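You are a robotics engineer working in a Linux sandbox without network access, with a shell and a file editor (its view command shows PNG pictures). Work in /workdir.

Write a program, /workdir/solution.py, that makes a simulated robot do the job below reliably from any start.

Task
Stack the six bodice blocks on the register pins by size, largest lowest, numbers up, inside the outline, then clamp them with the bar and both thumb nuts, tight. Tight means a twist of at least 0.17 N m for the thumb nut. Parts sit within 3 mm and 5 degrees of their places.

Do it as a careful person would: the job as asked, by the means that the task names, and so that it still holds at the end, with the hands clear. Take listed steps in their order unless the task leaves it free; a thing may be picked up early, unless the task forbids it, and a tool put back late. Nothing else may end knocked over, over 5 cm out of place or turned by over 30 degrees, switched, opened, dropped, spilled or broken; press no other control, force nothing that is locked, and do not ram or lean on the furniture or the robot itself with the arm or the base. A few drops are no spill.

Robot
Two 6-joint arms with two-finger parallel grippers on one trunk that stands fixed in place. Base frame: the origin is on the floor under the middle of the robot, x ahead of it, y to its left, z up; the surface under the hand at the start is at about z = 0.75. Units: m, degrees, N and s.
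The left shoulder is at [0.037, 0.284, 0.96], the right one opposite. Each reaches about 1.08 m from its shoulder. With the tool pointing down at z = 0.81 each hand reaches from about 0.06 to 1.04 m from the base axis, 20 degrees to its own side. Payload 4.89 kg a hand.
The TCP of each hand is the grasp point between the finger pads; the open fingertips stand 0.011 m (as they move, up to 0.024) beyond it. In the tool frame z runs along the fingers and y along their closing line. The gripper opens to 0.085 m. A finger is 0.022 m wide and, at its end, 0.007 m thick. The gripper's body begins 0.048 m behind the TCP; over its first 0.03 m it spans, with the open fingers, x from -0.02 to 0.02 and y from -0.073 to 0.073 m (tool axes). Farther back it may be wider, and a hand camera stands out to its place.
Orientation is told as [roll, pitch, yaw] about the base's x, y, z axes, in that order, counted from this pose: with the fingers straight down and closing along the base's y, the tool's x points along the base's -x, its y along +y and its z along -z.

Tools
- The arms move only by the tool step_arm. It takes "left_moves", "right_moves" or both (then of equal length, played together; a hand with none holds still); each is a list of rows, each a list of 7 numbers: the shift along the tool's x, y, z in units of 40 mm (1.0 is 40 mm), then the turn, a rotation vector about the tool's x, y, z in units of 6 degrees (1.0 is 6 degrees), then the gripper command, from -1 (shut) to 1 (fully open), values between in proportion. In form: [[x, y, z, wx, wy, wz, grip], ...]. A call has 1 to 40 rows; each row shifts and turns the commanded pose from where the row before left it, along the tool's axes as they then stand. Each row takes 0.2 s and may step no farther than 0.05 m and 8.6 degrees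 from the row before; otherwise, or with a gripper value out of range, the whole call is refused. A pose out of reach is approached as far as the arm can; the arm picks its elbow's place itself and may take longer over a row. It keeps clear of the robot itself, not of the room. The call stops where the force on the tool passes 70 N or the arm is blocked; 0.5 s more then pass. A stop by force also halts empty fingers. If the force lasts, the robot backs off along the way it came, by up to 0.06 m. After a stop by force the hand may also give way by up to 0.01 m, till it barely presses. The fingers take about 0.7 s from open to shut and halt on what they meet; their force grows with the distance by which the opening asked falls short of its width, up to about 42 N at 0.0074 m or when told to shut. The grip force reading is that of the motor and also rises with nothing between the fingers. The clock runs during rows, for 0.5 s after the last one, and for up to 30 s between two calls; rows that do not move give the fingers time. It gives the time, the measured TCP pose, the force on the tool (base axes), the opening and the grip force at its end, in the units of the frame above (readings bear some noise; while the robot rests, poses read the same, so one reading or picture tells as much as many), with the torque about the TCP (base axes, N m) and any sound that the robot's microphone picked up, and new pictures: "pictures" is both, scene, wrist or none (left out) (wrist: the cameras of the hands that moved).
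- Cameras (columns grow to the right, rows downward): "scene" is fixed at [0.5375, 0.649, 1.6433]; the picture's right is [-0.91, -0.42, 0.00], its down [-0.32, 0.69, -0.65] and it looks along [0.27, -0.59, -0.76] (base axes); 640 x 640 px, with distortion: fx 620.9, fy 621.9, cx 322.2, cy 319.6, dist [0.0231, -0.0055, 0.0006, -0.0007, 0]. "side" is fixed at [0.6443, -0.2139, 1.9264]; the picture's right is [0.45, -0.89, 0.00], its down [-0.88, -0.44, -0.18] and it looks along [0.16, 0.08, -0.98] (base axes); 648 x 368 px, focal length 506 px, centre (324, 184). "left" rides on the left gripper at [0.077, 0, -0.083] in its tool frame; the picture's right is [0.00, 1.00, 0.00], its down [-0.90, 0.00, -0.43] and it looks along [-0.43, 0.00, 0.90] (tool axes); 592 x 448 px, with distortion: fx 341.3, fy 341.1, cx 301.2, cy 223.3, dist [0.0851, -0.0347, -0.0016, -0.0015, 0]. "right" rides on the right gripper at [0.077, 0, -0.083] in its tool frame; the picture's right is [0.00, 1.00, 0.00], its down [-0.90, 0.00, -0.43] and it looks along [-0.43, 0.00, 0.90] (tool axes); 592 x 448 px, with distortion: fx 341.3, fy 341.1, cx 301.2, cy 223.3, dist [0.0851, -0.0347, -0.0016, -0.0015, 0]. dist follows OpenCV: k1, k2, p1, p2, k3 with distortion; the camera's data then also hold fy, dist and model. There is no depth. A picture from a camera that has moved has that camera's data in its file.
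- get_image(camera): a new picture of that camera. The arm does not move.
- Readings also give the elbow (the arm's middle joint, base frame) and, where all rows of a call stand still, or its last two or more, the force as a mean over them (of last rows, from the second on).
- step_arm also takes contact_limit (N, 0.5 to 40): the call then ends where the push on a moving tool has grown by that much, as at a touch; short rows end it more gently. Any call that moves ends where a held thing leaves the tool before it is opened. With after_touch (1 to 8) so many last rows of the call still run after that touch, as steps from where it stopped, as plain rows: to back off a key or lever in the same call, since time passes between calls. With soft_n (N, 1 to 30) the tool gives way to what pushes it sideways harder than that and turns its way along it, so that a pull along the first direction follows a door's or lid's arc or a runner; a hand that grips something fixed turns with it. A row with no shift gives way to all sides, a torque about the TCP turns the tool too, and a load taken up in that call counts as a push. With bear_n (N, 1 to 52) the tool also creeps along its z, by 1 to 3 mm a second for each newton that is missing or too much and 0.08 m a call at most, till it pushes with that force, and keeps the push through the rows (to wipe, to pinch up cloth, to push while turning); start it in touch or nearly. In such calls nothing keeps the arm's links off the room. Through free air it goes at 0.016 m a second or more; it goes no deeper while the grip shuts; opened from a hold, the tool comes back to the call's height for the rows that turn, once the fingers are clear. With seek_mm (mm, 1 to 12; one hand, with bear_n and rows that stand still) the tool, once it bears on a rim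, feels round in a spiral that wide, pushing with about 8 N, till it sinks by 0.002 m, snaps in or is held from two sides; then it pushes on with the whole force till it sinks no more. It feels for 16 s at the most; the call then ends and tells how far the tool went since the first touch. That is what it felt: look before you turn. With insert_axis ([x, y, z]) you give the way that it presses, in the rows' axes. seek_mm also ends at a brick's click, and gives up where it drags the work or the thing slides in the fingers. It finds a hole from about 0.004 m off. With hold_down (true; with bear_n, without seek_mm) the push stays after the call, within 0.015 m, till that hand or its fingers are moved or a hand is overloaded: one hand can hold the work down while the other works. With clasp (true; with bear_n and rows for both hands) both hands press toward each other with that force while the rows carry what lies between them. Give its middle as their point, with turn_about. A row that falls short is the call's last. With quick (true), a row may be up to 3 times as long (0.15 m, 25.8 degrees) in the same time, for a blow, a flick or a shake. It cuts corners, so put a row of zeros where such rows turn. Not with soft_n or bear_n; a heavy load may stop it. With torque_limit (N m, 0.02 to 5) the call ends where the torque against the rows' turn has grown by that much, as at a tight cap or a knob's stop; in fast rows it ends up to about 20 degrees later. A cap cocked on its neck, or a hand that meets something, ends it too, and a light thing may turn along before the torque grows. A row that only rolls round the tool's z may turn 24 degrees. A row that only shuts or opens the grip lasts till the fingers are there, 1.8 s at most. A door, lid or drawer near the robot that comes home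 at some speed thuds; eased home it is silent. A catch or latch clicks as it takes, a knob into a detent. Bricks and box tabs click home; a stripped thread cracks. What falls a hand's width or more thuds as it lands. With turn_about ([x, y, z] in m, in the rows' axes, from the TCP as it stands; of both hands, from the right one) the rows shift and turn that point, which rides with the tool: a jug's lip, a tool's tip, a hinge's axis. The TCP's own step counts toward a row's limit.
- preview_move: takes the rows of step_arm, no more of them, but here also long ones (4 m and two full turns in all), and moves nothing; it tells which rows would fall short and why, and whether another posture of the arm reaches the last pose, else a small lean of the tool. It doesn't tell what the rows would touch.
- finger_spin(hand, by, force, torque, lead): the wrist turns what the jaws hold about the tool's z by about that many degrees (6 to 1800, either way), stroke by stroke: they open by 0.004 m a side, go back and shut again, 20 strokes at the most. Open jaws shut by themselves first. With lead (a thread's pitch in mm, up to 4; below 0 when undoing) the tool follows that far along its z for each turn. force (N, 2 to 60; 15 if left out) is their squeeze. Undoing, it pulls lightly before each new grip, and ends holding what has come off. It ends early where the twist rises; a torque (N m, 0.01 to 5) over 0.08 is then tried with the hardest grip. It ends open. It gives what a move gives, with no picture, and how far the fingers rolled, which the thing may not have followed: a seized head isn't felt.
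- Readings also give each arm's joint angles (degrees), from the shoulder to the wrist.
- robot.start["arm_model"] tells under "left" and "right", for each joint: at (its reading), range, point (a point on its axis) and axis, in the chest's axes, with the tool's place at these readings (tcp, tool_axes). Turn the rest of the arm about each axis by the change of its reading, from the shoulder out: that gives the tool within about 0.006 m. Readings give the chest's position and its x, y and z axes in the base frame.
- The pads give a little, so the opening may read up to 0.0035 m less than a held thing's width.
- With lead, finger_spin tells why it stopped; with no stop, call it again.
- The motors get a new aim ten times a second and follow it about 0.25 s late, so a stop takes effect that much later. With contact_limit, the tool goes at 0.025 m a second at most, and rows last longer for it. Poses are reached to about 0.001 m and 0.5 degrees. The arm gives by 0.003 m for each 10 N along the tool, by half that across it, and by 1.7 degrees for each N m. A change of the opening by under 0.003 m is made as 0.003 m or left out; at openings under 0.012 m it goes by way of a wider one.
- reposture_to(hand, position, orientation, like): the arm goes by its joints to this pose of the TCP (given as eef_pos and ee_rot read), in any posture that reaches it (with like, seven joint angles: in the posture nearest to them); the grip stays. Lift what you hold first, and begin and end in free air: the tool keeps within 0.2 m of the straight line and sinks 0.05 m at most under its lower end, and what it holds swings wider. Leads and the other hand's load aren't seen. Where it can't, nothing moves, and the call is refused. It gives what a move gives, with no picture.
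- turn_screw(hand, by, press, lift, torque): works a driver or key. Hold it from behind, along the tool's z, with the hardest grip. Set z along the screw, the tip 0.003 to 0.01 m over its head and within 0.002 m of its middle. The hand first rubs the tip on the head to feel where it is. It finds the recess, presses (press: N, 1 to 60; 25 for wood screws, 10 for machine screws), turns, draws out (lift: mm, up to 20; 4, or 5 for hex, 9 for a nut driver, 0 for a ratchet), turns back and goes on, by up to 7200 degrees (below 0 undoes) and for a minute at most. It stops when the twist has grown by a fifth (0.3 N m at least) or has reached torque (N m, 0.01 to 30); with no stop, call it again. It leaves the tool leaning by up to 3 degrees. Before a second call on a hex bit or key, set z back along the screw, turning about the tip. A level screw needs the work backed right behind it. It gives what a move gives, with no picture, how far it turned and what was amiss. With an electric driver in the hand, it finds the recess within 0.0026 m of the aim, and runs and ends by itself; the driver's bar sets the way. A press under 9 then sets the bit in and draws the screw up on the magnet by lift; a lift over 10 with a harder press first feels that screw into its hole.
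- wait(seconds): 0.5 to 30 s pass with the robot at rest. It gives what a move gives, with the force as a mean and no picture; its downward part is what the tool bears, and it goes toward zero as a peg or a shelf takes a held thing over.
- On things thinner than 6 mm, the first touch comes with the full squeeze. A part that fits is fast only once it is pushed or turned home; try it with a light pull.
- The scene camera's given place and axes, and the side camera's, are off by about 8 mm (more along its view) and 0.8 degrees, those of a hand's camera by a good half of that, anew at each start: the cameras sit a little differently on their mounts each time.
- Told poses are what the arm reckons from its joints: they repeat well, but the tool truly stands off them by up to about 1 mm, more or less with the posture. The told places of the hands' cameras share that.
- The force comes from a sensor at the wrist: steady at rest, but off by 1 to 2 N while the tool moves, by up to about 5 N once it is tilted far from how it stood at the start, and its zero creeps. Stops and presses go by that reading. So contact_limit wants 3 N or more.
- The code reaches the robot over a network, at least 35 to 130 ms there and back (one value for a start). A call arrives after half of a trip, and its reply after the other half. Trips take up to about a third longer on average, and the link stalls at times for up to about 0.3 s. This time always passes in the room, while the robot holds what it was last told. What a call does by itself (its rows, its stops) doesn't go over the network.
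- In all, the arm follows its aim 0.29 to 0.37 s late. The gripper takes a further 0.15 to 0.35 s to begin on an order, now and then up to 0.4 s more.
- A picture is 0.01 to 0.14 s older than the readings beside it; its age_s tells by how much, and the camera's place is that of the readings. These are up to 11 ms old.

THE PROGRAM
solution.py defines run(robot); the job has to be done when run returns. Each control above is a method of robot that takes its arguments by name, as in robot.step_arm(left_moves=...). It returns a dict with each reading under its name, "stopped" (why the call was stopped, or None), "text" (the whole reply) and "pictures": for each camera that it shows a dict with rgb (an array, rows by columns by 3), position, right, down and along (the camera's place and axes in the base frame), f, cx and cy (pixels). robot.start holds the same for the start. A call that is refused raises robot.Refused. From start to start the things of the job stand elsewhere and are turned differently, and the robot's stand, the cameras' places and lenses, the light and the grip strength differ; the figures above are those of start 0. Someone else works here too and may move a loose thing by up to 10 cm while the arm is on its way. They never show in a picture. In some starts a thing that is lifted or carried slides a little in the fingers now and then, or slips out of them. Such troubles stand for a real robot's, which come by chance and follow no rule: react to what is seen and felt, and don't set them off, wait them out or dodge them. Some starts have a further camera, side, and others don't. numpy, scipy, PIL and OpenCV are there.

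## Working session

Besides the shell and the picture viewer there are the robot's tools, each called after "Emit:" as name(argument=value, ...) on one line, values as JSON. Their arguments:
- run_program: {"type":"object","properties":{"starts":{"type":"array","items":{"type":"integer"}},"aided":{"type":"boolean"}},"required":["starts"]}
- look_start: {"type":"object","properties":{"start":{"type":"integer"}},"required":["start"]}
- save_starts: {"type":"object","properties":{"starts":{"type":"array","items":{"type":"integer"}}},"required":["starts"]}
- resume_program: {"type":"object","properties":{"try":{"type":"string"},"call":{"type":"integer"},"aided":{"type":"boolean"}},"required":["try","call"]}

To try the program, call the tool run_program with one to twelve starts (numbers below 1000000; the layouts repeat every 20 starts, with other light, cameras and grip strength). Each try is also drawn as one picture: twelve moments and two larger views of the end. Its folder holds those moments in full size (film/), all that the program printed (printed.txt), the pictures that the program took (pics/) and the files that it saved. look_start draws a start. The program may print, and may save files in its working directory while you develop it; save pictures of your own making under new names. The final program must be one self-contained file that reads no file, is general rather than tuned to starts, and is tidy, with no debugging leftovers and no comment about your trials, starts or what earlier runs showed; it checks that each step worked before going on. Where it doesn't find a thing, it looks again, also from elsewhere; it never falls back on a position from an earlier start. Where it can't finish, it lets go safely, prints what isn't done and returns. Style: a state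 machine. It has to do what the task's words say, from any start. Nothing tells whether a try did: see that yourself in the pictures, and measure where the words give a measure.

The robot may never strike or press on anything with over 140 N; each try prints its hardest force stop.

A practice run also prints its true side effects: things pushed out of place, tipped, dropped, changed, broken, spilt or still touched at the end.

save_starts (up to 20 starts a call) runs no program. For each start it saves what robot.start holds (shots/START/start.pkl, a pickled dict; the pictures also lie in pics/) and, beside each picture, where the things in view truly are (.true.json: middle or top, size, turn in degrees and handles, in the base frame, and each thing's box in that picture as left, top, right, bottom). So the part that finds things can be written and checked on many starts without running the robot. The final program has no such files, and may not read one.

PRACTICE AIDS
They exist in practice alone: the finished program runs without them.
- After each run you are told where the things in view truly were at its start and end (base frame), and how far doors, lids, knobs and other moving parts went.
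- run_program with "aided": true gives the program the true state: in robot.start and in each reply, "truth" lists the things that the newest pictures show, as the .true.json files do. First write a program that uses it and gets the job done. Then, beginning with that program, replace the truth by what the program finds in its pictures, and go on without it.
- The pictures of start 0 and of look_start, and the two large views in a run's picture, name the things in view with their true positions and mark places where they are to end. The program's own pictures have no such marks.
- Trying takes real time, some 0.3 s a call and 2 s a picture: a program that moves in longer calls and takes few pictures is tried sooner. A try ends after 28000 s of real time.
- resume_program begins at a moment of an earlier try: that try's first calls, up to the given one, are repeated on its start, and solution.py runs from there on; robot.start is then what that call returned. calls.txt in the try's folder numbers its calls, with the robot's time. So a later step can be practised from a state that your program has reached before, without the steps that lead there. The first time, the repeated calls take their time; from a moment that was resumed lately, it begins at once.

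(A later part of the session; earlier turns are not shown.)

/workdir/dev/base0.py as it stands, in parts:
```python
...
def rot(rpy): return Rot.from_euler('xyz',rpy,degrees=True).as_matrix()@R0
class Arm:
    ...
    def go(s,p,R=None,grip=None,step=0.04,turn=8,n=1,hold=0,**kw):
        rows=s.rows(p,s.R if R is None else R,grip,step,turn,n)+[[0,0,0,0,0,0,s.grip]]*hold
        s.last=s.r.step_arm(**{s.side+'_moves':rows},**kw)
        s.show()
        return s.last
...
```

View /workdir/v/a.png

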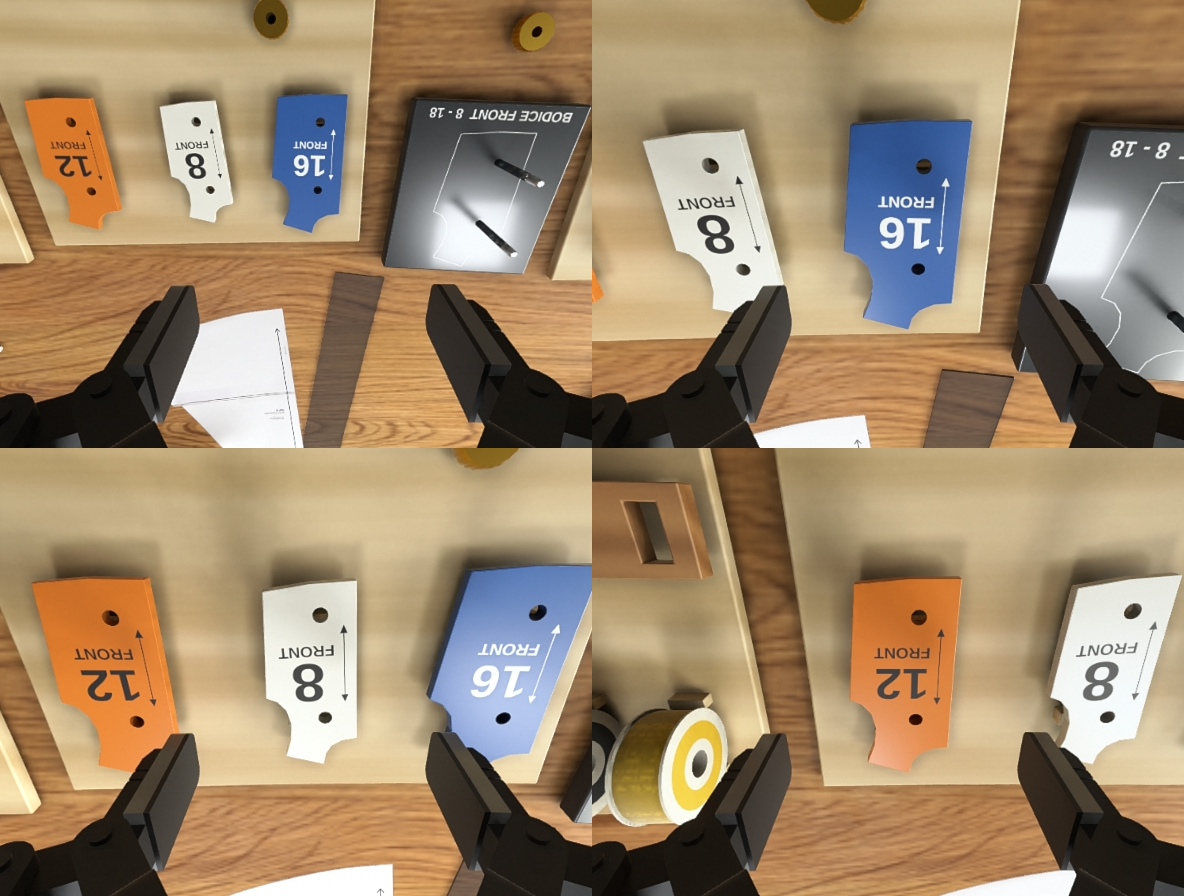

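View /workdir/v/b.png

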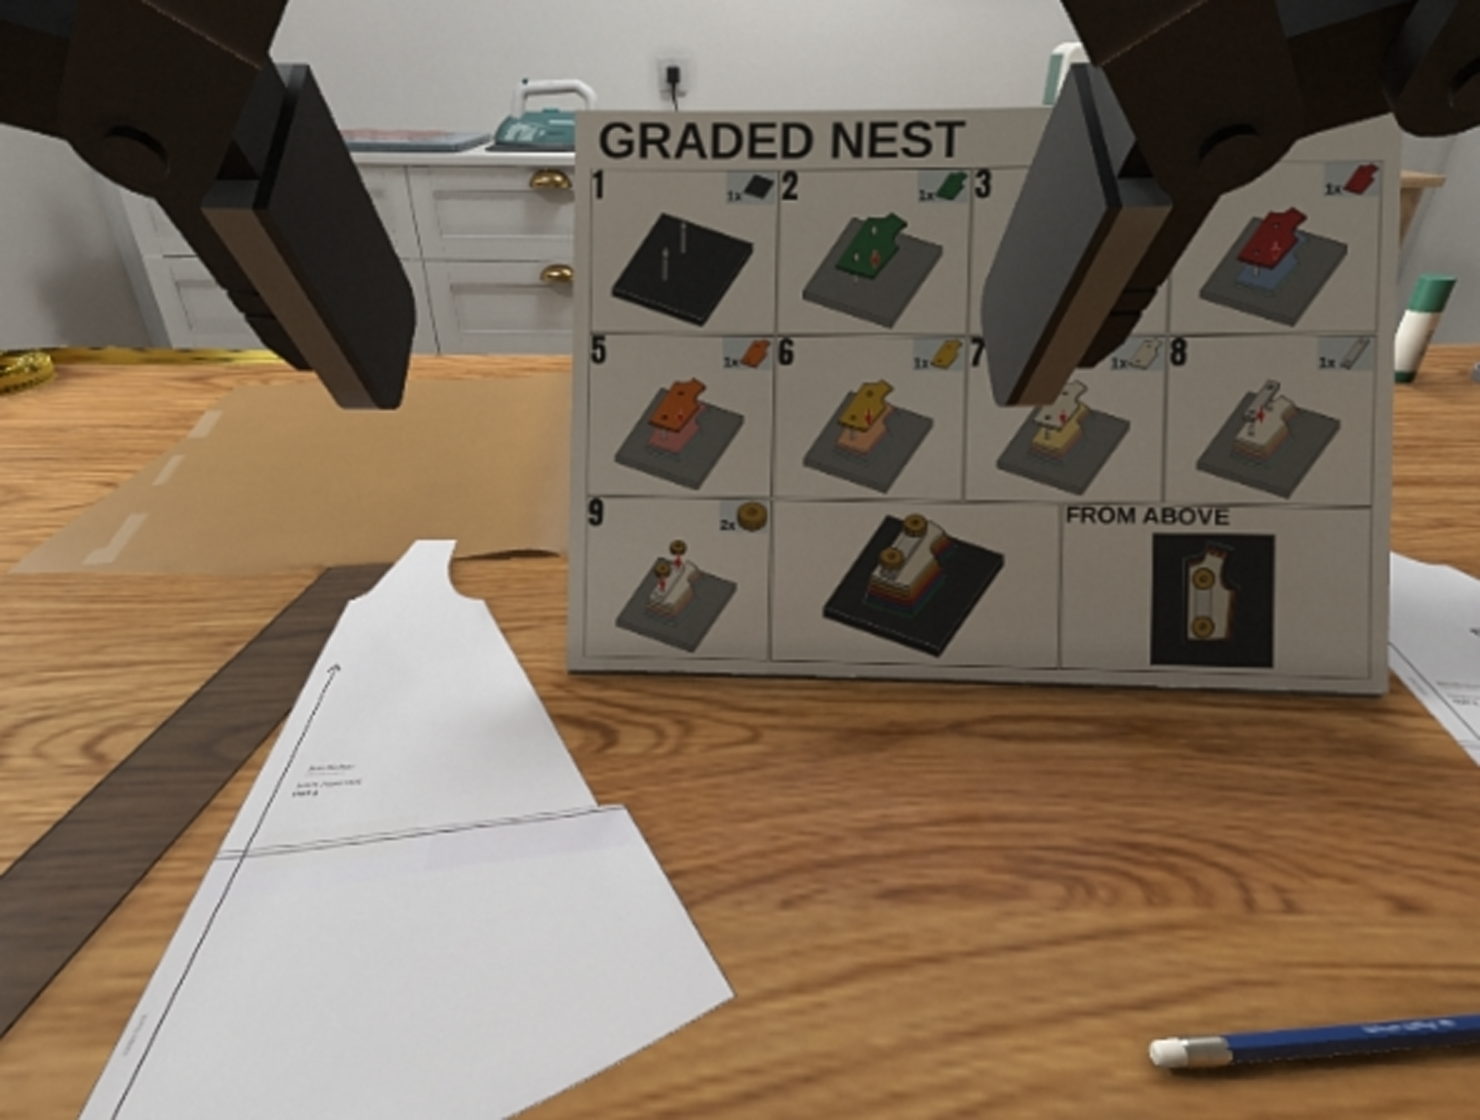

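View /workdir/v/c.png

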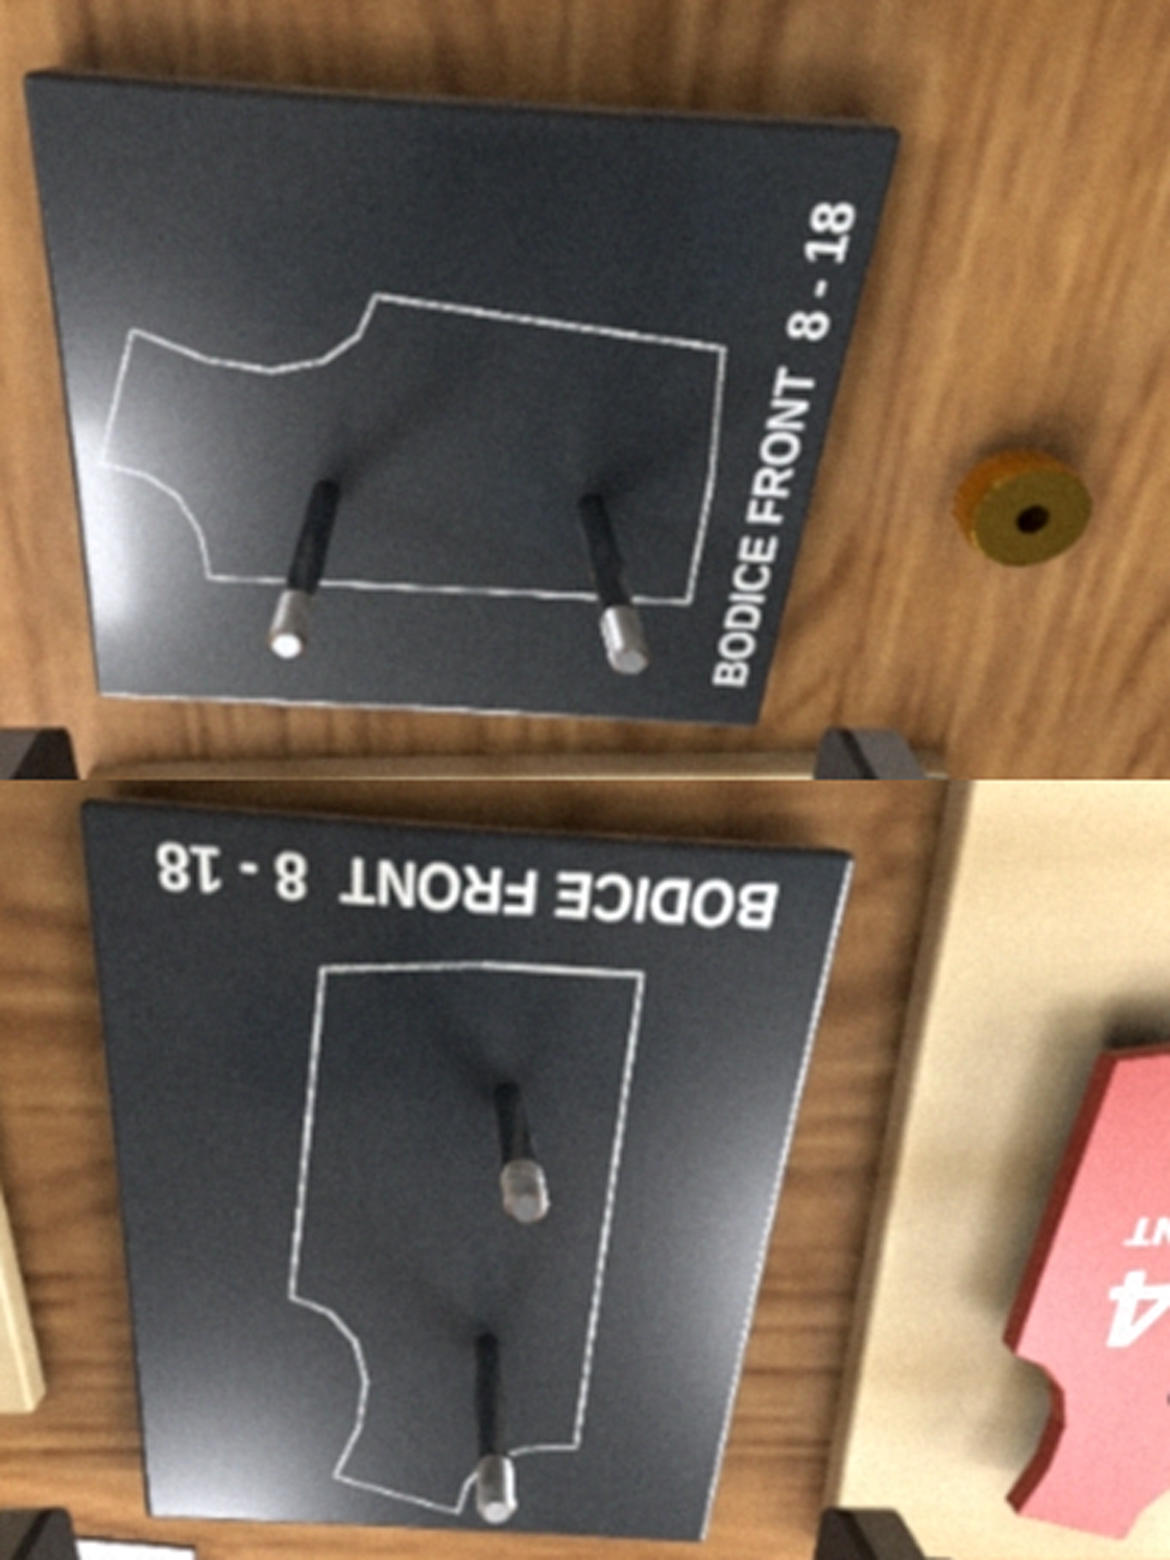

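```bash
cd /workdir; cat dev/base0.py > solution.py; cat >> solution.py <<'E'
shots=[]
def view(A,target,dist,rpy,tag):
    R=rot(rpy)
    p=np.array(target)-R@np.array([-0.43,0,0.903])*dist-R@np.array([0.077,0,-0.083])
    if A.p[2]<0.88 or True:
        A.go([A.p[0],A.p[1],max(A.p[2],0.87)])
        A.go([p[0],p[1],max(p[2],0.87)],R)
    r=A.go(p,R,hold=2,pictures='wrist')
    shots.append(dict(tag=tag,side=A.side,pic=r['pictures'][A.side],pos=r[A.side+'_eef_pos'],rot=r[A.side+'_ee_rot'],q=r[A.side+'_joint angles'],w=r[A.side+'_width']))
def run(robot):
    L=Arm(robot,'left'); R=Arm(robot,'right')
    P=[0.835,0.092,0.77]
    for rpy in ([0,0,0],[0,0,45],[0,0,90],[0,0,140],[0,0,0],[0,0,-45],[0,0,-90],[0,0,-140],[0,-15,0],[20,0,0],[0,20,90],[0,20,-90],[0,-15,90]):
        view(L,P,0.2,rpy,'plate')
    view(L,P,0.3,[0,0,0],'plate')
    for c in ([0.85,0.232,0.773],[0.849,0.32,0.773],[0.844,0.417,0.773]):
        view(L,c,0.145,[0,0,0],'block'); view(L,c,0.145,[0,22,90],'block'); view(L,c,0.145,[0,22,-90],'block')
    c=[0.743,0.279,0.775]
    view(L,c,0.145,[0,22,0],'bar');view(L,c,0.145,[0,0,90],'bar');view(L,c,0.145,[0,0,-90],'bar')
    c=[0.716,0.107,0.76]
    view(L,c,0.145,[0,22,0],'nut');view(L,c,0.16,[0,-25,0],'nut')
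    view(L,[0.8,0.3,0.765],0.2,[0,-30,0],'low')
    L.go([0.6,0.35,1.0],rot([0,0,0]))
    for c in ([0.808,-0.05,0.773],[0.806,-0.138,0.773],[0.808,-0.233,0.773]):
        view(R,c,0.145,[0,0,0],'block'); view(R,c,0.145,[0,22,90],'block'); view(R,c,0.145,[0,22,-90],'block')
    for rpy in ([0,0,0],[0,0,45],[0,0,140],[0,0,-45],[0,-15,0],[20,0,0]):
        view(R,[0.8,-0.138,0.773],0.22,rpy,'cal')
    pickle.dump(shots,open('shots0.pkl','wb'))
E
```

```text
(no output)
```

Emit:
run_program(starts=[0])

```text
start 0: the program ran to its end; ended at 220 s after 133 calls; force stops 0; side effects: none; picture: runs/003_start0/film.png
truly, at the start (base frame, m): register plate middle [0.835, 0.092, 0.785], turned -94.0 degrees; bodice block middle [0.849, 0.32, 0.77], turned -92.0 degrees; bodice block middle [0.808, -0.05, 0.77], turned -91.0 degrees; bodice block middle [0.85, 0.232, 0.77], turned -88.0 degrees; bodice block middle [0.808, -0.233, 0.77], turned -90.0 degrees; bodice block middle [0.844, 0.417, 0.77], turned -87.0 degrees; bodice block middle [0.806, -0.138, 0.77], turned -86.0 degrees; clamp bar middle [0.743, 0.279, 0.771], turned 1.0 degrees; thumb nut middle [0.716, 0.107, 0.757], turned 68.0 degrees; thumb nut middle [0.705, -0.074, 0.766], turned -105.0 degrees; top rail middle [0.738, -0.425, 0.772], turned -90.0 degrees; binding reel middle [0.841, -0.342, 0.786], turned 0.0 degrees; nut parts board middle [0.778, -0.142, 0.758], turned -89.0 degrees; binding reel middle [0.841, -0.396, 0.786], turned 0.0 degrees; binding reel middle [0.841, -0.45, 0.786], turned 0.0 degrees; reel parts board middle [0.798, -0.45, 0.758], turned -90.0 degrees
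truly, at the end (base frame, m): register plate middle [0.835, 0.092, 0.785], turned -94.0 degrees; bodice block middle [0.849, 0.32, 0.77], turned -92.0 degrees; bodice block middle [0.808, -0.05, 0.77], turned -91.0 degrees; bodice block middle [0.85, 0.232, 0.77], turned -88.0 degrees; bodice block middle [0.808, -0.233, 0.77], turned -90.0 degrees; bodice block middle [0.844, 0.417, 0.77], turned -87.0 degrees; bodice block middle [0.806, -0.138, 0.77], turned -86.0 degrees; clamp bar middle [0.743, 0.279, 0.771], turned 1.0 degrees; thumb nut middle [0.716, 0.107, 0.757], turned 68.0 degrees; thumb nut middle [0.705, -0.074, 0.766], turned -105.0 degrees; nut parts board middle [0.778, -0.142, 0.758], turned -89.0 degrees; bar parts board middle [0.817, 0.321, 0.758], turned -89.0 degrees; back pattern piece middle [1.119, -0.13, 0.751], its own corners [[0.966, -0.076, 0.75], [1.032, -0.257, 0.75], [1.335, -0.088, 0.753], [1.335, -0.063, 0.753]], 100% lying open; binding reel middle [0.841, -0.342, 0.786], turned 0.0 degrees; grading ruler middle [1.172, -0.029, 0.751], turned -98.0 degrees
177.8] F [-0.3, -0.4, 0.5] T [0.06, -0.06, 0.02] w 0.0853 0.0 None
 right t 203.7 cmd [ 0.7824 -0.138   0.8887] pos [0.7952, 0.0496, 0.8697] [8.0, -5.4, -177.8] F [-0.2, -0.3, 0.7] T [0.06, -0.05, 0.02] w 0.0853 0.0 None
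 right t 204.6 cmd [ 0.7824 -0.138   0.8887] pos [0.7951, 0.0496, 0.8697] [8.0, -5.4, -177.8] F [-0.2, -0.1, 0.5] T [0.02, -0.04, 0.03] w 0.0853 0.2 None
 right t 205.9 cmd [ 0.7876 -0.1504  0.8887] pos [0.7918, 0.0552, 0.8688] [5.9, -7.7, -158.9] F [0.0, -0.5, 0.6] T [0.09, 0.0, 0.01] w 0.0853 0.0 None
 right t 207.1 cmd [ 0.7876 -0.1504  0.8887] pos [0.7918, 0.0553, 0.8688] [5.9, -7.7, -159.0] F [0.1, -0.6, 0.8] T [0.1, 0.0, 0.01] w 0.0853 0.0 None
 right t 208.0 cmd [ 0.7876 -0.1504  0.8887] pos [0.7918, 0.0553, 0.8688] [5.9, -7.7, -159.0] F [0.1, -0.5, 0.7] T [0.09, 0.01, 0.01] w 0.0853 0.2 None
 right t 208.9 cmd [ 0.8135 -0.1493  0.8887] pos [0.7918, 0.0553, 0.8688] [5.9, -7.7, -159.0] F [0.2, -0.6, 0.7] T [0.1, 0.01, 0.01] w 0.0853 0.0 None
 right t 210.1 cmd [ 0.8135 -0.1493  0.8887] pos [0.7918, 0.0553, 0.8688] [5.9, -7.7, -159.0] F [0.2, -0.5, 0.8] T [0.1, 0.02, 0.01] w 0.0853 0.2 None
 right t 211.0 cmd [ 0.8135 -0.1493  0.8887] pos [0.7918, 0.0553, 0.8688] [5.9, -7.7, -159.0] F [0.1, -0.5, 0.6] T [0.09, 0.01, 0.01] w 0.0853 0.0 None
 right t 211.8 cmd [ 0.7876 -0.1256  0.8887] pos [0.7918, 0.0553, 0.8688] [5.9, -7.7, -159.0] F [0.2, -0.4, 0.9] T [0.07, 0.01, 0.01] w 0.0853 0.1 None
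 right t 213.1 cmd [ 0.7876 -0.1256  0.8887] pos [0.7918, 0.0553, 0.8688] [5.9, -7.7, -159.0] F [0.3, -0.6, 0.8] T [0.11, 0.03, 0.0] w 0.0853 0.0 None
 right t 213.9 cmd [ 0.7876 -0.1256  0.8887] pos [0.7918, 0.0553, 0.8688] [5.9, -7.7, -159.0] F [0.2, -0.8, 0.6] T [0.14, 0.01, 0.01] w 0.0853 0.1 None
 right t 214.8 cmd [ 0.7531 -0.138   0.8802] pos [0.7905, 0.0558, 0.8685] [5.9, -7.7, -159.0] F [-0.1, -0.3, 1.0] T [0.07, -0.02, 0.02] w 0.0853 0.0 None
 right t 216.1 cmd [ 0.7531 -0.138   0.8802] pos [0.7906, 0.0558, 0.8686] [5.9, -7.7, -159.0] F [0.1, -0.4, 0.6] T [0.07, 0.01, 0.01] w 0.0853 0.0 None
 right t 216.9 cmd [ 0.7531 -0.138   0.8802] pos [0.7905, 0.0558, 0.8686] [5.9, -7.7, -159.0] F [0.3, -0.4, 0.8] T [0.08, 0.04, 0.01] w 0.0853 0.1 None
 right t 218.4 cmd [ 0.7824 -0.1776  0.8817] pos [0.7511, 0.0798, 0.8628] [24.9, 6.4, -157.5] F [0.8, 0.2, 0.3] T [0.01, 0.12, -0.04] w 0.0853 0.0 None
 right t 219.7 cmd [ 0.7824 -0.1776  0.8817] pos [0.7511, 0.0798, 0.8627] [24.9, 6.4, -157.5] F [1.1, -0.1, 0.4] T [0.04, 0.16, -0.04] w 0.0853 0.0 None
```

```bash
cd /workdir; ls runs/003_start0 . ; awk 'NR%3==0' runs/003_start0/printed.txt | sed 's/F \[.*w / /' | cut -c1-200 | head -48
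```

```text
.:
dev
pics
runs
shots
solution.py
start0
summ.py
v

runs/003_start0:
calls.txt
film
film.png
pics
printed.txt
shots0.pkl
solution.py
 left t 5.4 cmd [0.826  0.092  0.8676] pos [0.8258, 0.0926, 0.8681] [0.0, 0.0, 0.0]  0.0853 0.1 None
 left t 9.4 cmd [0.8286 0.0856 0.8676] pos [0.8289, 0.0859, 0.8681] [0.0, 0.0, 44.8]  0.0853 0.1 None
 left t 13.4 cmd [0.835  0.083  0.8676] pos [0.8349, 0.0841, 0.8677] [0.1, 0.0, 90.2]  0.0853 0.1 None
 left t 17.6 cmd [0.8419 0.0862 0.8676] pos [0.842, 0.0877, 0.8679] [0.1, 0.0, 139.8]  0.0853 0.1 None
 left t 24.0 cmd [0.826  0.092  0.8676] pos [0.8259, 0.0928, 0.8674] [0.0, 0.0, 0.0]  0.0853 0.0 None
 left t 27.9 cmd [0.8286 0.0984 0.8676] pos [0.8288, 0.0986, 0.8682] [-0.1, 0.0, -45.1]  0.0853 0.1 None
 left t 31.9 cmd [0.835  0.101  0.8676] pos [0.835, 0.1017, 0.8675] [-0.1, -0.1, -89.9]  0.0853 0.1 None
 left t 36.1 cmd [0.8419 0.0978 0.8676] pos [0.8418, 0.0982, 0.8677] [-0.3, -0.1, -140.0]  0.0853 0.1 None
 left t 42.4 cmd [0.801  0.092  0.8619] pos [0.8012, 0.0925, 0.8622] [0.2, -15.2, -0.3]  0.0853 0.1 None
 left t 46.0 cmd [0.826  0.0586 0.8617] pos [0.826, 0.0595, 0.8624] [19.9, -0.2, -0.1]  0.0853 0.1 None
 left t 51.4 cmd [0.835  0.1169 0.8648] pos [0.8345, 0.1172, 0.8651] [-0.2, 20.0, 89.9]  0.0853 0.2 None
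 left t 56.4 cmd [0.835  0.0671 0.8648] pos [0.8337, 0.097, 0.8647] [-0.2, 19.8, 15.1]  0.0853 0.1 None
 left t 63.2 cmd [0.835  0.058  0.8619] pos [0.8419, 0.0994, 0.8616] [9.2, -12.5, 164.4]  0.0853 0.2 None
 left t 68.4 cmd [0.783  0.092  0.9579] pos [0.796, 0.0715, 0.9629] [-2.4, 8.9, 76.2]  0.0853 0.1 None
 left t 72.5 cmd [0.8646 0.232  0.8209] pos [0.6791, 0.1605, 0.8097] [-2.4, 8.9, 76.2]  0.0853 0.0 None
 left t 78.2 cmd [0.85   0.2635 0.812 ] pos [0.6458, 0.1549, 0.8013] [9.1, 24.0, 167.0]  0.0853 0.0 None
 left t 86.0 cmd [0.85   0.2005 0.812 ] pos [0.7061, 0.1365, 0.804] [-8.8, 19.5, -19.1]  0.0853 0.1 None
 left t 91.6 cmd [0.8636 0.32   0.8209] pos [0.5948, 0.1833, 0.8059] [-2.4, 8.1, 73.8]  0.0853 0.2 None
 left t 97.3 cmd [0.849  0.3515 0.812 ] pos [0.5597, 0.1766, 0.7982] [9.1, 24.1, 167.5]  0.0853 0.0 None
 left t 105.1 cmd [0.849  0.2885 0.812 ] pos [0.6206, 0.159, 0.8005] [-8.8, 19.3, -19.0]  0.0853 0.1 None
 left t 110.9 cmd [0.8586 0.417  0.8209] pos [0.4991, 0.2051, 0.8028] [-2.5, 8.3, 73.8]  0.0853 0.1 None
 left t 116.4 cmd [0.844  0.4485 0.812 ] pos [0.4653, 0.198, 0.7947] [8.9, 24.3, 167.4]  0.0853 0.0 None
 left t 124.2 cmd [0.844  0.3855 0.812 ] pos [0.5258, 0.1817, 0.7968] [-8.8, 19.2, -19.1]  0.0853 0.1 None
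 left t 129.8 cmd [0.7745 0.279  0.814 ] pos [0.6084, 0.0863, 0.8142] [-2.7, 30.2, 72.8]  0.0853 0.1 None
 left t 135.7 cmd [0.743  0.2936 0.8229] pos [0.5889, 0.064, 0.8265] [9.2, 4.4, 157.7]  0.0853 0.1 None
 left t 143.5 cmd [0.743  0.2644 0.8229] pos [0.615, 0.0521, 0.8286] [-9.2, -4.5, -22.0]  0.0853 0.1 None
 left t 149.1 cmd [0.7475 0.107  0.799 ] pos [0.7626, -0.0079, 0.8174] [-5.3, 31.1, 65.2]  0.0853 0.1 None
 left t 153.4 cmd [0.6974 0.107  0.8192] pos [0.7432, -0.0491, 0.8449] [-4.9, -15.6, 69.2]  0.0853 0.0 None
 left t 157.4 cmd [0.7434 0.3    0.845 ] pos [0.582, 0.0698, 0.8475] [-4.8, -20.8, 69.5]  0.0853 0.2 None
 right t 162.6 cmd [ 0.8226 -0.05    0.87  ] pos [0.8222, -0.0492, 0.87] [-0.1, 0.1, 0.0]  0.0853 0.1 None
 right t 168.4 cmd [ 0.808  -0.0185  0.87  ] pos [0.8079, -0.018, 0.8697] [0.0, 22.2, 90.2]  0.0853 0.0 None
 right t 172.2 cmd [ 0.808  -0.0815  0.87  ] pos [0.8067, -0.0238, 0.8689] [-0.4, 21.9, 74.3]  0.0853 0.0 None
 right t 177.8 cmd [ 0.8206 -0.138   0.87  ] pos [0.809, 0.0332, 0.8694] [-0.3, 0.1, 164.3]  0.0853 0.1 None
 right t 181.9 cmd [ 0.806  -0.1065  0.87  ] pos [0.8109, 0.0219, 0.8697] [-4.1, 8.0, -164.2]  0.0853 0.0 None
 right t 186.7 cmd [ 0.806  -0.1695  0.87  ] pos [0.8289, 0.0273, 0.8638] [9.7, 11.2, 140.7]  0.0853 0.0 None
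 right t 191.7 cmd [ 0.8226 -0.233   0.87  ] pos [0.7896, 0.0487, 0.8742] [-0.4, -6.8, -161.2]  0.0853 0.1 None
 right t 195.2 cmd [ 0.808  -0.2015  0.87  ] pos [0.7895, 0.0486, 0.8739] [-0.4, -6.8, -161.3]  0.0853 0.0 None
 right t 199.0 cmd [ 0.808  -0.2645  0.87  ] pos [0.7945, 0.0497, 0.8706] [8.5, -5.2, -179.4]  0.0853 0.1 None
 right t 202.5 cmd [ 0.7824 -0.138   0.8887] pos [0.7952, 0.0495, 0.8696] [8.0, -5.4, -177.8]  0.0853 0.0 None
 right t 205.9 cmd [ 0.7876 -0.1504  0.8887] pos [0.7918, 0.0552, 0.8688] [5.9, -7.7, -158.9]  0.0853 0.0 None
 right t 208.9 cmd [ 0.8135 -0.1493  0.8887] pos [0.7918, 0.0553, 0.8688] [5.9, -7.7, -159.0]  0.0853 0.0 None
 right t 211.8 cmd [ 0.7876 -0.1256  0.8887] pos [0.7918, 0.0553, 0.8688] [5.9, -7.7, -159.0]  0.0853 0.1 None
 right t 214.8 cmd [ 0.7531 -0.138   0.8802] pos [0.7905, 0.0558, 0.8685] [5.9, -7.7, -159.0]  0.0853 0.0 None
 right t 218.4 cmd [ 0.7824 -0.1776  0.8817] pos [0.7511, 0.0798, 0.8628] [24.9, 6.4, -157.5]  0.0853 0.0 None
```

```bash
cd /workdir; cat > dev/base0.py <<'E'
import numpy as np, cv2, pickle
from scipy.spatial.transform import Rotation as Rot
R0=np.diag([-1.,1,-1])
def rot(rpy): return Rot.from_euler('xyz',rpy,degrees=True).as_matrix()@R0
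class Arm:
    def __init__(s,robot,side,quiet=False):
        s.r=robot; s.side=side; s.grip=1.0; s.last=robot.start; s.quiet=quiet
    @property
    def p(s): return np.array(s.last[s.side+'_eef_pos'],float)
    @property
    def rpy(s): return np.array(s.last[s.side+'_ee_rot'],float)
    def rows(s,p,rpy,step=0.04,turn=7.5,n=1):
        p=np.array(p,float); rpy=np.array(rpy,float)
        n=int(max(n,np.ceil(np.linalg.norm(p-s.p)/step),np.ceil(np.linalg.norm(rpy-s.rpy)/turn)))
        out=[];Rc=rot(s.rpy)
        for i in range(n):
            Rn=rot(s.rpy+(rpy-s.rpy)*(i+1)/n)
            out.append([*(Rc.T@(p-s.p)/n/0.04),*(Rot.from_matrix(Rc.T@Rn).as_rotvec(degrees=True)/6),s.grip])
            Rc=Rn
        return [[float(x) for x in r] for r in out]
    def raw(s,rows,tag='',**kw):
        s.last=s.r.step_arm(**{s.side+'_moves':rows},**kw)
        s.show(tag); return s.last
    def go(s,p,rpy=None,grip=None,step=0.04,turn=7.5,n=1,hold=0,tag='',**kw):
        if grip is not None: s.grip=grip
        rows=s.rows(p,s.rpy if rpy is None else rpy,step,turn,n)+[[0,0,0,0,0,0,s.grip]]*hold
        return s.raw(rows,tag+' '+str(np.round(p,4)),**kw)
    def rel(s,d,grip=None,step=0.04,hold=0,tag='',**kw):
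        return s.go(s.p+d,None,grip,step,hold=hold,tag=tag,**kw)
    def jaw(s,w,hold=1,**kw):
        s.grip=float(np.clip(w/0.085*2-1,-1,1))
        return s.raw([[0,0,0,0,0,0,s.grip]]*hold,'jaw %.4f'%w,**kw)
    def show(s,tag=''):
        if s.quiet: return
        l=s.last;k=s.side
        print(tag,k[0],'t',l['clock'],l[k+'_eef_pos'],l[k+'_ee_rot'],'F',l[k+'_contact_force'],'T',l[k+'_torque'],'w',l[k+'_width'],l[k+'_grip_force'],l['stopped'])
shots=[]
def snap(A,tag):
    r=A.raw([[0,0,0,0,0,0,A.grip]]*2,tag,pictures='wrist')
    shots.append(dict(tag=tag,side=A.side,pic=r['pictures'][A.side],pos=r[A.side+'_eef_pos'],rot=r[A.side+'_ee_rot'],q=r[A.side+'_joint angles'],w=r[A.side+'_width']))
def view(A,target,dist,rpy,tag):
    R=rot(rpy)
    p=np.array(target)-R@np.array([-0.43,0,0.903])*dist-R@np.array([0.077,0,-0.083])
    if A.p[2]<0.865: A.go([A.p[0],A.p[1],0.87])
    A.go([p[0],p[1],max(p[2],0.87)],rpy)
    A.go(p,rpy); snap(A,tag)
def things(r,name): return [t for t in r['truth'] if t['name']==name]
E
cat dev/base0.py > solution.py; cat >> solution.py <<'E'
def run(robot):
    L=Arm(robot,'left',True); R=Arm(robot,'right',True)
    print(robot.preview_move(left_moves=L.rows([0.81,-0.233,0.82],[0,0,0])))
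    print(robot.preview_move(left_moves=L.rows([0.81,0.1,0.82],[0,0,0])))
    P=[0.835,0.092,0.77]
    for rpy in ([0,0,0],[0,0,45],[0,0,90],[0,0,140],[0,0,0],[0,0,-45],[0,0,-90],[0,0,-140],[0,-15,0],[20,0,0],[0,20,90],[0,20,-90],[0,-15,90]):
        view(L,P,0.2,rpy,'plate')
    view(L,P,0.3,[0,0,0],'plate')
    for c in ([0.85,0.232,0.773],[0.849,0.32,0.773],[0.844,0.417,0.773]):
        view(L,c,0.145,[0,0,0],'block'); view(L,c,0.145,[0,22,90],'block'); view(L,c,0.145,[0,22,-90],'block')
    c=[0.743,0.279,0.775]
    view(L,c,0.145,[0,22,0],'bar');view(L,c,0.145,[0,0,90],'bar');view(L,c,0.145,[0,0,-90],'bar')
    c=[0.716,0.107,0.76]
    view(L,c,0.145,[0,22,0],'nut');view(L,c,0.16,[0,-25,0],'nut')
    view(L,[0.8,0.3,0.765],0.2,[0,-30,0],'low')
    L.go([0.6,0.35,1.0],[0,0,0])
    for c in ([0.808,-0.05,0.773],[0.806,-0.138,0.773],[0.808,-0.233,0.773]):
        view(R,c,0.145,[0,0,0],'block'); view(R,c,0.145,[0,22,90],'block'); view(R,c,0.145,[0,22,-90],'block')
    for rpy in ([0,0,0],[0,0,45],[0,0,140],[0,0,-45],[0,-15,0],[20,0,0]):
        view(R,[0.8,-0.138,0.773],0.22,rpy,'cal')
    pickle.dump(shots,open('shots0.pkl','wb'))
E
```

```text
(no output)
```

Emit:
run_program(starts=[0])

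```text
start 0: the program ran to its end; ended at 258 s after 160 calls; force stops 0; side effects: none; picture: runs/004_start0/film.png
truly, at the start (base frame, m): register plate middle [0.835, 0.092, 0.785], turned -94.0 degrees; bodice block middle [0.849, 0.32, 0.77], turned -92.0 degrees; bodice block middle [0.808, -0.05, 0.77], turned -91.0 degrees; bodice block middle [0.85, 0.232, 0.77], turned -88.0 degrees; bodice block middle [0.808, -0.233, 0.77], turned -90.0 degrees; bodice block middle [0.844, 0.417, 0.77], turned -87.0 degrees; bodice block middle [0.806, -0.138, 0.77], turned -86.0 degrees; clamp bar middle [0.743, 0.279, 0.771], turned 1.0 degrees; thumb nut middle [0.716, 0.107, 0.757], turned 68.0 degrees; thumb nut middle [0.705, -0.074, 0.766], turned -105.0 degrees; top rail middle [0.738, -0.425, 0.772], turned -90.0 degrees; binding reel middle [0.841, -0.342, 0.786], turned 0.0 degrees; nut parts board middle [0.778, -0.142, 0.758], turned -89.0 degrees; binding reel middle [0.841, -0.396, 0.786], turned 0.0 degrees; binding reel middle [0.841, -0.45, 0.786], turned 0.0 degrees; reel parts board middle [0.798, -0.45, 0.758], turned -90.0 degrees
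truly, at the end (base frame, m): register plate middle [0.835, 0.092, 0.785], turned -94.0 degrees; bodice block middle [0.849, 0.32, 0.77], turned -92.0 degrees; bodice block middle [0.808, -0.05, 0.77], turned -91.0 degrees; bodice block middle [0.85, 0.232, 0.77], turned -88.0 degrees; bodice block middle [0.808, -0.233, 0.77], turned -90.0 degrees; bodice block middle [0.844, 0.417, 0.77], turned -87.0 degrees; bodice block middle [0.806, -0.138, 0.77], turned -86.0 degrees; clamp bar middle [0.743, 0.279, 0.771], turned 1.0 degrees; thumb nut middle [0.716, 0.107, 0.757], turned 68.0 degrees; thumb nut middle [0.705, -0.074, 0.766], turned -105.0 degrees; nut parts board middle [0.778, -0.142, 0.758], turned -89.0 degrees; binding reel middle [0.841, -0.342, 0.786], turned 0.0 degrees; binding reel middle [0.841, -0.396, 0.786], turned 0.0 degrees; top rail middle [0.738, -0.425, 0.772], turned -90.0 degrees; binding reel middle [0.841, -0.45, 0.786], turned 0.0 degrees; reel parts board middle [0.798, -0.45, 0.758], turned -90.0 degrees
{'stopped': None, 'text': 'left hand would fall short: row 13, 14, 15 (row 13: joint 3 at its end (1 is at the shoulder); short by 0.013 m and 0.0 degrees; no clear posture reaches the last pose from here)', 'left hand would fall short': 'row 13, 14, 15 (row 13: joint 3 at its end (1 is at the shoulder); short by 0.013 m and 0.0 degrees; no clear posture reaches the last pose from here)', 'pictures': {}}
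{'stopped': None, 'text': 'every row is in reach', 'every row is in reach': '', 'pictures': {}}
```

```bash
cd /workdir; cat > dev/ba0.py <<'E'
import pickle,numpy as np,cv2,itertools,sys
from scipy.spatial.transform import Rotation as Rot
from scipy.optimize import least_squares
exec(open('dev/base0.py').read())
S=pickle.load(open('runs/004_start0/shots0.pkl','rb'))
def camR(p):
    M=np.array([p['right'],p['down'],p['along']]).T
    u,_,v=np.linalg.svd(M); return u@v
def norm(p,uv):
    K=np.array([[p['f'],0,p['cx']],[0,p['fy'],p['cy']],[0,0,1]])
    return cv2.undistortPointsIter(np.array(uv,float).reshape(-1,1,2),K,p['dist'],None,None,(3,30,1e-9)).reshape(-1,2)
out={}
for side in ('left','right'):
    V=[s for s in S if s['side']==side]
    m=np.array([rot(s['rot']).T@(s['pic']['position']-s['pos']) for s in V]); print(m.mean(0),m.std(0))
    rr=np.array([Rot.from_matrix(rot(s['rot']).T@camR(s['pic'])).as_euler('xyz',degrees=True) for s in V]); print(rr.mean(0),rr.std(0))
    G=np.array([cv2.cvtColor(s['pic']['rgb'],cv2.COLOR_RGB2GRAY) for s in V])
    mask=(cv2.dilate((np.percentile(G,85,axis=0)<95).astype(np.uint8),np.ones((15,15)))==0).astype(np.uint8)
    sift=cv2.SIFT_create(contrastThreshold=0.02,enable_precise_upscale=True)
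    F=[]
    for s,g in zip(V,G):
        k,d=sift.detectAndCompute(g,mask); F.append((norm(s['pic'],[x.pt for x in k]),d))
    Rs=np.array([camR(s['pic']) for s in V]); Ps=np.array([s['pic']['position'] for s in V])
    I=[];J=[];A=[];B=[]
    for i,j in itertools.combinations(range(len(V)),2):
        if np.linalg.norm(Ps[i]-Ps[j])<0.02 or np.linalg.norm(Ps[i]-Ps[j])>0.25: continue
        for a,b in cv2.BFMatcher().knnMatch(F[i][1],F[j][1],k=2):
            if a.distance<0.65*b.distance: I.append(i);J.append(j);A.append([*F[i][0][a.queryIdx],1]);B.append([*F[j][0][a.trainIdx],1])
    I,J,A,B=map(np.array,(I,J,A,B))
    def tri(x,k=slice(None)):
        R=Rs@Rot.from_rotvec(x[3:6]).as_matrix(); P=Ps+Rs@x[:3]
        if len(x)>6: P=P+x[6:].reshape(-1,3)
        a=np.einsum('nij,nj->ni',R[I[k]],A[k]); b=np.einsum('nij,nj->ni',R[J[k]],B[k])
        n=np.cross(a,b); nn=np.linalg.norm(n,axis=1); d=P[J[k]]-P[I[k]]
        t=(np.cross(d,b)*n).sum(1)/nn**2
        return (d*n).sum(1)/nn, P[I[k]]+a*t[:,None]
    e,X=tri(np.zeros(6)); k=(abs(e)<0.015)&(abs(X[:,2]-0.77)<0.05); print(len(e),k.sum())
    x=np.zeros(6)
    for sc in (0.002,0.0005,0.0002):
        x=least_squares(lambda x:tri(x,k)[0],x,loss='cauchy',f_scale=sc,x_scale=1e-3).x
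    e,X=tri(x,k); print(side,x[:3]*1000,np.degrees(x[3:]),'med',np.median(abs(e))*1000)
    h,b=np.histogram(X[abs(e)<3e-4,2],bins=np.arange(0.745,0.78,0.0005)); print([(round(bb,4),hh) for bb,hh in zip(b.tolist(),h.tolist()) if hh>20])
    x2=least_squares(lambda x:np.r_[tri(x,k)[0],x[6:]*0.5],np.r_[x,np.zeros(3*len(V))],loss='cauchy',f_scale=2e-4,x_scale=1e-3).x
    e,X=tri(x2,k); print(x2[:3]*1000,np.degrees(x2[3:6]),'med',np.median(abs(e))*1000, 'offs',x2[6:].reshape(-1,3).std(0)*1000)
    for s,R,P in zip(V,Rs,Ps): s['R']=R@Rot.from_rotvec(x[3:6]).as_matrix(); s['P']=P+R@x[:3]
pickle.dump(S,open('dev/cal0.pkl','wb'))
E
python3 dev/ba0.py
```

```text
[ 0.07689159  0.00020525 -0.08382715] [0.00034703 0.00028869 0.00018184]
[-2.54705550e+01 -5.26382309e-02  8.99214870e+01] [0.07936402 0.07109168 0.02987347]
17186 9647
left [ 1.26692538 -7.0564298  -2.89801113] [-0.78248011 -0.18837023  0.07595037] med 0.22684173655357093
[(0.7485, 27), (0.749, 46), (0.7495, 75), (0.75, 141), (0.7505, 231), (0.751, 197), (0.7515, 158), (0.752, 88), (0.7525, 54), (0.753, 42), (0.765, 26), (0.7655, 135), (0.766, 435), (0.7665, 970), (0.767, 957), (0.7675, 317), (0.768, 55), (0.7725, 58), (0.773, 231), (0.7735, 473), (0.774, 590), (0.7745, 258), (0.775, 40)]
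[-1.84571097e-01  5.47284255e-01  1.98159303e+02] [-0.20256511 -1.28306204  3.60136151] med 9.501092139187558e-05 offs [ 41.34990274 116.93532857  32.17832377]
[ 7.71843495e-02 -3.74764102e-05 -8.38288387e-02] [0.00024747 0.0003601  0.00016837]
[-2.54669813e+01 -4.98963518e-02  8.99188848e+01] [0.07660612 0.05857795 0.03274428]
7655 6552
right [-2.83637348 -0.98609574 -8.95814259] [-0.05982455 -0.43394658  0.4890985 ] med 0.21023821061255296
[(0.7475, 21), (0.7485, 51), (0.749, 116), (0.7495, 285), (0.75, 458), (0.7505, 472), (0.751, 306), (0.7515, 128), (0.752, 75), (0.7525, 29), (0.771, 23), (0.7715, 30), (0.772, 68), (0.7725, 197), (0.773, 526), (0.7735, 664), (0.774, 400), (0.7745, 130), (0.775, 31)]
[1.04546985e-01 9.73661062e-01 1.41831288e+02] [ 0.14467987 -0.63228921 -1.12145427] med 0.00012113174525592323 offs [20.25506351 58.70342576 32.10303676]
```

```bash
cd /workdir; python3 - <<'E'
s=open('dev/ba0.py').read()
s=s.replace("return (d*n).sum(1)/nn, P[I[k]]+a*t[:,None]","return (d*n).sum(1)/nn*(0.18/np.maximum(abs(t),0.02) if len(x)>6 else 1), P[I[k]]+a*t[:,None]")
s=s.replace("""    for s,R,P in zip(V,Rs,Ps): s['R']""","""    print(np.c_[x2[6:].reshape(-1,3)*1000,[s['rot'] for s in V],(m-m.mean(0))*1000].round(2))
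    Ps0=Ps.copy();Rs0=Rs.copy()
    Ps=np.array([s['pos']+rot(s['rot'])@m.mean(0) for s in V]); Rs=np.array([rot(s['rot'])@Rot.from_euler('xyz',rr.mean(0),degrees=True).as_matrix() for s in V])
    x3=least_squares(lambda x:tri(x,k)[0],x,loss='cauchy',f_scale=2e-4,x_scale=1e-3).x; print('from tool reading: med',np.median(abs(tri(x3,k)[0]))*1000)
    Ps=Ps0+x2[6:].reshape(-1,3);Rs=Rs0;x=x2[:6]
    for s,R,P in zip(V,Rs,Ps): s['R']""")
s=s.replace("x[6:]*0.5]","x[6:]*0.5]").replace("import pickle,","import numpy;numpy.set_printoptions(suppress=True,linewidth=150)\nimport pickle,")
s=s.replace("x2=least_squares(lambda x:np.r_[tri(x,k)[0],x[6:]*0.5],np.r_[x,np.zeros(3*len(V))],loss='cauchy',f_scale=2e-4,x_scale=1e-3).x",
"rho=lambda e:np.sign(e)*2e-4*np.sqrt(np.log1p((e/2e-4)**2))\n    x2=least_squares(lambda x:np.r_[rho(tri(x,k)[0]),x[6:]*1.0],np.r_[x,np.zeros(3*len(V))],x_scale=1e-3,max_nfev=30).x")
open('dev/ba0.py','w').write(s)
E
python3 dev/ba0.py
```

```text
[ 0.07689159  0.00020525 -0.08382715] [0.00034703 0.00028869 0.00018184]
[-25.47055503  -0.05263823  89.92148696] [0.07936402 0.07109168 0.02987347]
17186 9647
left [ 1.26692538 -7.0564298  -2.89801113] [-0.78248011 -0.18837023  0.07595037] med 0.22684173655357093
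[(0.7485, 27), (0.749, 46), (0.7495, 75), (0.75, 141), (0.7505, 231), (0.751, 197), (0.7515, 158), (0.752, 88), (0.7525, 54), (0.753, 42), (0.765, 26), (0.7655, 135), (0.766, 435), (0.7665, 970), (0.767, 957), (0.7675, 317), (0.768, 55), (0.7725, 58), (0.773, 231), (0.7735, 473), (0.774, 590), (0.7745, 258), (0.775, 40)]
[ 1.49940348 -6.95446259 -2.83402594] [-0.73813849 -0.25554441  0.06310419] med 0.10669135486020667 offs [0.14017327 0.16153897 0.22922346]
[[  -0.05   -0.03    0.12    0.      0.      0.     -0.19    0.29   -0.07]
 [  -0.09    0.22    0.44    0.      0.     44.8    -0.17   -0.12    0.43]
 [  -0.11   -0.03    0.28   -0.2     0.2    90.1    -0.7    -0.37    0.09]
 [  -0.07    0.06    0.13   -0.1    -0.1   140.1    -0.18   -0.87    0.09]
 [   0.05   -0.08    0.06    0.      0.     -0.1    -0.09    0.16   -0.17]
 [  -0.06    0.19    0.07    0.      0.    -44.7     0.18    0.06   -0.07]
 [   0.01    0.21   -0.23    0.      0.    -90.2     0.51   -0.08   -0.17]
 [   0.06    0.03   -0.02    0.4    -0.2  -140.3     0.3    -0.28    0.05]
 [   0.1    -0.12    0.2     0.1   -14.7     0.     -0.34    0.24    0.06]
 [   0.08   -0.17    0.35   20.2    -0.1    -0.3    -0.08    0.42    0.16]
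 [  -0.2     0.05    0.14    0.2    20.1    90.1    -0.2    -0.34   -0.03]
 [   0.16    0.37    0.11   -0.3    19.5    10.8     0.23    0.15    0.07]
 [   0.32   -0.07    0.39    0.3   -15.     89.8    -0.5     0.2     0.31]
 [   0.11    0.31    0.12   -0.1     0.1     0.     -0.05    0.15   -0.04]
 [  -0.13   -0.21    0.08    0.2    -0.2     0.     -0.18    0.29    0.06]
 [  -0.19   -0.06   -0.08   -0.2    21.9    90.     -0.02   -0.5    -0.16]
 [   0.11   -0.11   -0.13   -0.3    21.7   -90.3     0.71   -0.16   -0.02]
 [   0.15   -0.16    0.03    0.4    -0.3     0.2     0.27    0.15   -0.08]
 [   0.06   -0.18   -0.08    0.3    21.8    90.1    -0.39   -0.1    -0.28]
 [   0.07    0.04   -0.3     0.2    22.1   -89.7     0.63   -0.2     0.04]
 [  -0.23    0.1    -0.25    0.2    -0.2     0.1    -0.18    0.22    0.16]
 [  -0.12   -0.1    -0.38   -0.1    22.     89.9    -0.13   -0.32   -0.45]
 [   0.12    0.3    -0.15    0.3    22.    -90.2     0.5     0.09    0.12]
 [  -0.1    -0.05   -0.35   -0.4    21.8    -0.5     0.25    0.16   -0.24]
 [   0.22   -0.04    0.06   -0.1    -0.2    89.8    -0.18   -0.12    0.16]
 [  -0.25   -0.02   -0.54   -0.1    -0.3   -90.2     0.47    0.08   -0.18]
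 [   0.03   -0.12   -0.12    0.     22.2     0.1     0.18    0.36    0.04]
 [   0.1    -0.05    0.12    0.2   -24.8    -0.1    -0.34    0.31   -0.12]
 [  -0.16   -0.29   -0.07    0.    -30.     -0.2    -0.32    0.12    0.24]]
from tool reading: med 0.1623161316861891
[ 0.07718435 -0.00003748 -0.08382884] [0.00024747 0.0003601  0.00016837]
[-25.46698127  -0.04989635  89.91888483] [0.07660612 0.05857795 0.03274428]
7655 6552
right [-2.83637348 -0.98609574 -8.95814259] [-0.05982455 -0.43394658  0.4890985 ] med 0.21023821061255296
[(0.7475, 21), (0.7485, 51), (0.749, 116), (0.7495, 285), (0.75, 458), (0.7505, 472), (0.751, 306), (0.7515, 128), (0.752, 75), (0.7525, 29), (0.771, 23), (0.7715, 30), (0.772, 68), (0.7725, 197), (0.773, 526), (0.7735, 664), (0.774, 400), (0.7745, 130), (0.775, 31)]
[-3.01571186 -0.86212825 -9.10459818] [-0.02570924 -0.37318644  0.38084369] med 0.09028828549107389 offs [0.16122429 0.14795383 0.10754218]
[[ -0.25  -0.06  -0.04   0.     0.     0.    -0.28  -0.26   0.03]
 [ -0.12  -0.19   0.03   0.    21.8   90.1    0.23   0.31   0.41]
 [  0.04   0.24  -0.18  -0.4   21.6   71.8    0.45   0.29   0.02]
 [  0.23  -0.07   0.13   0.1    0.3    0.1    0.26  -0.18   0.03]
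 [ -0.14  -0.15  -0.01  -0.5   22.1   89.9    0.21   0.24   0.09]
 [  0.13   0.07  -0.08   0.1   21.7  -89.9   -0.34  -0.15  -0.  ]
 [  0.03  -0.07   0.14  -0.1    0.     0.1    0.02  -0.17  -0.17]
 [  0.13   0.01   0.     0.1   21.9   90.     0.43   0.48   0.14]
 [  0.38   0.04  -0.11  -0.1   22.1  -89.9   -0.18  -0.74  -0.28]
 [ -0.16   0.12  -0.02   0.3    0.     0.3   -0.18  -0.22   0.03]
 [ -0.04   0.01   0.21  -0.4    0.    45.2    0.03  -0.14  -0.17]
 [ -0.05   0.38   0.04   0.3   -0.2  140.    -0.2    0.78   0.06]
 [ -0.16  -0.12  -0.17   0.3    0.3  -45.3   -0.17  -0.14   0.13]
 [ -0.06  -0.1   -0.05   0.1  -15.     0.1   -0.17  -0.25  -0.06]
 [  0.04  -0.1    0.1   19.7    0.     0.2   -0.09   0.16  -0.25]]
from tool reading: med 0.159529420776644
```

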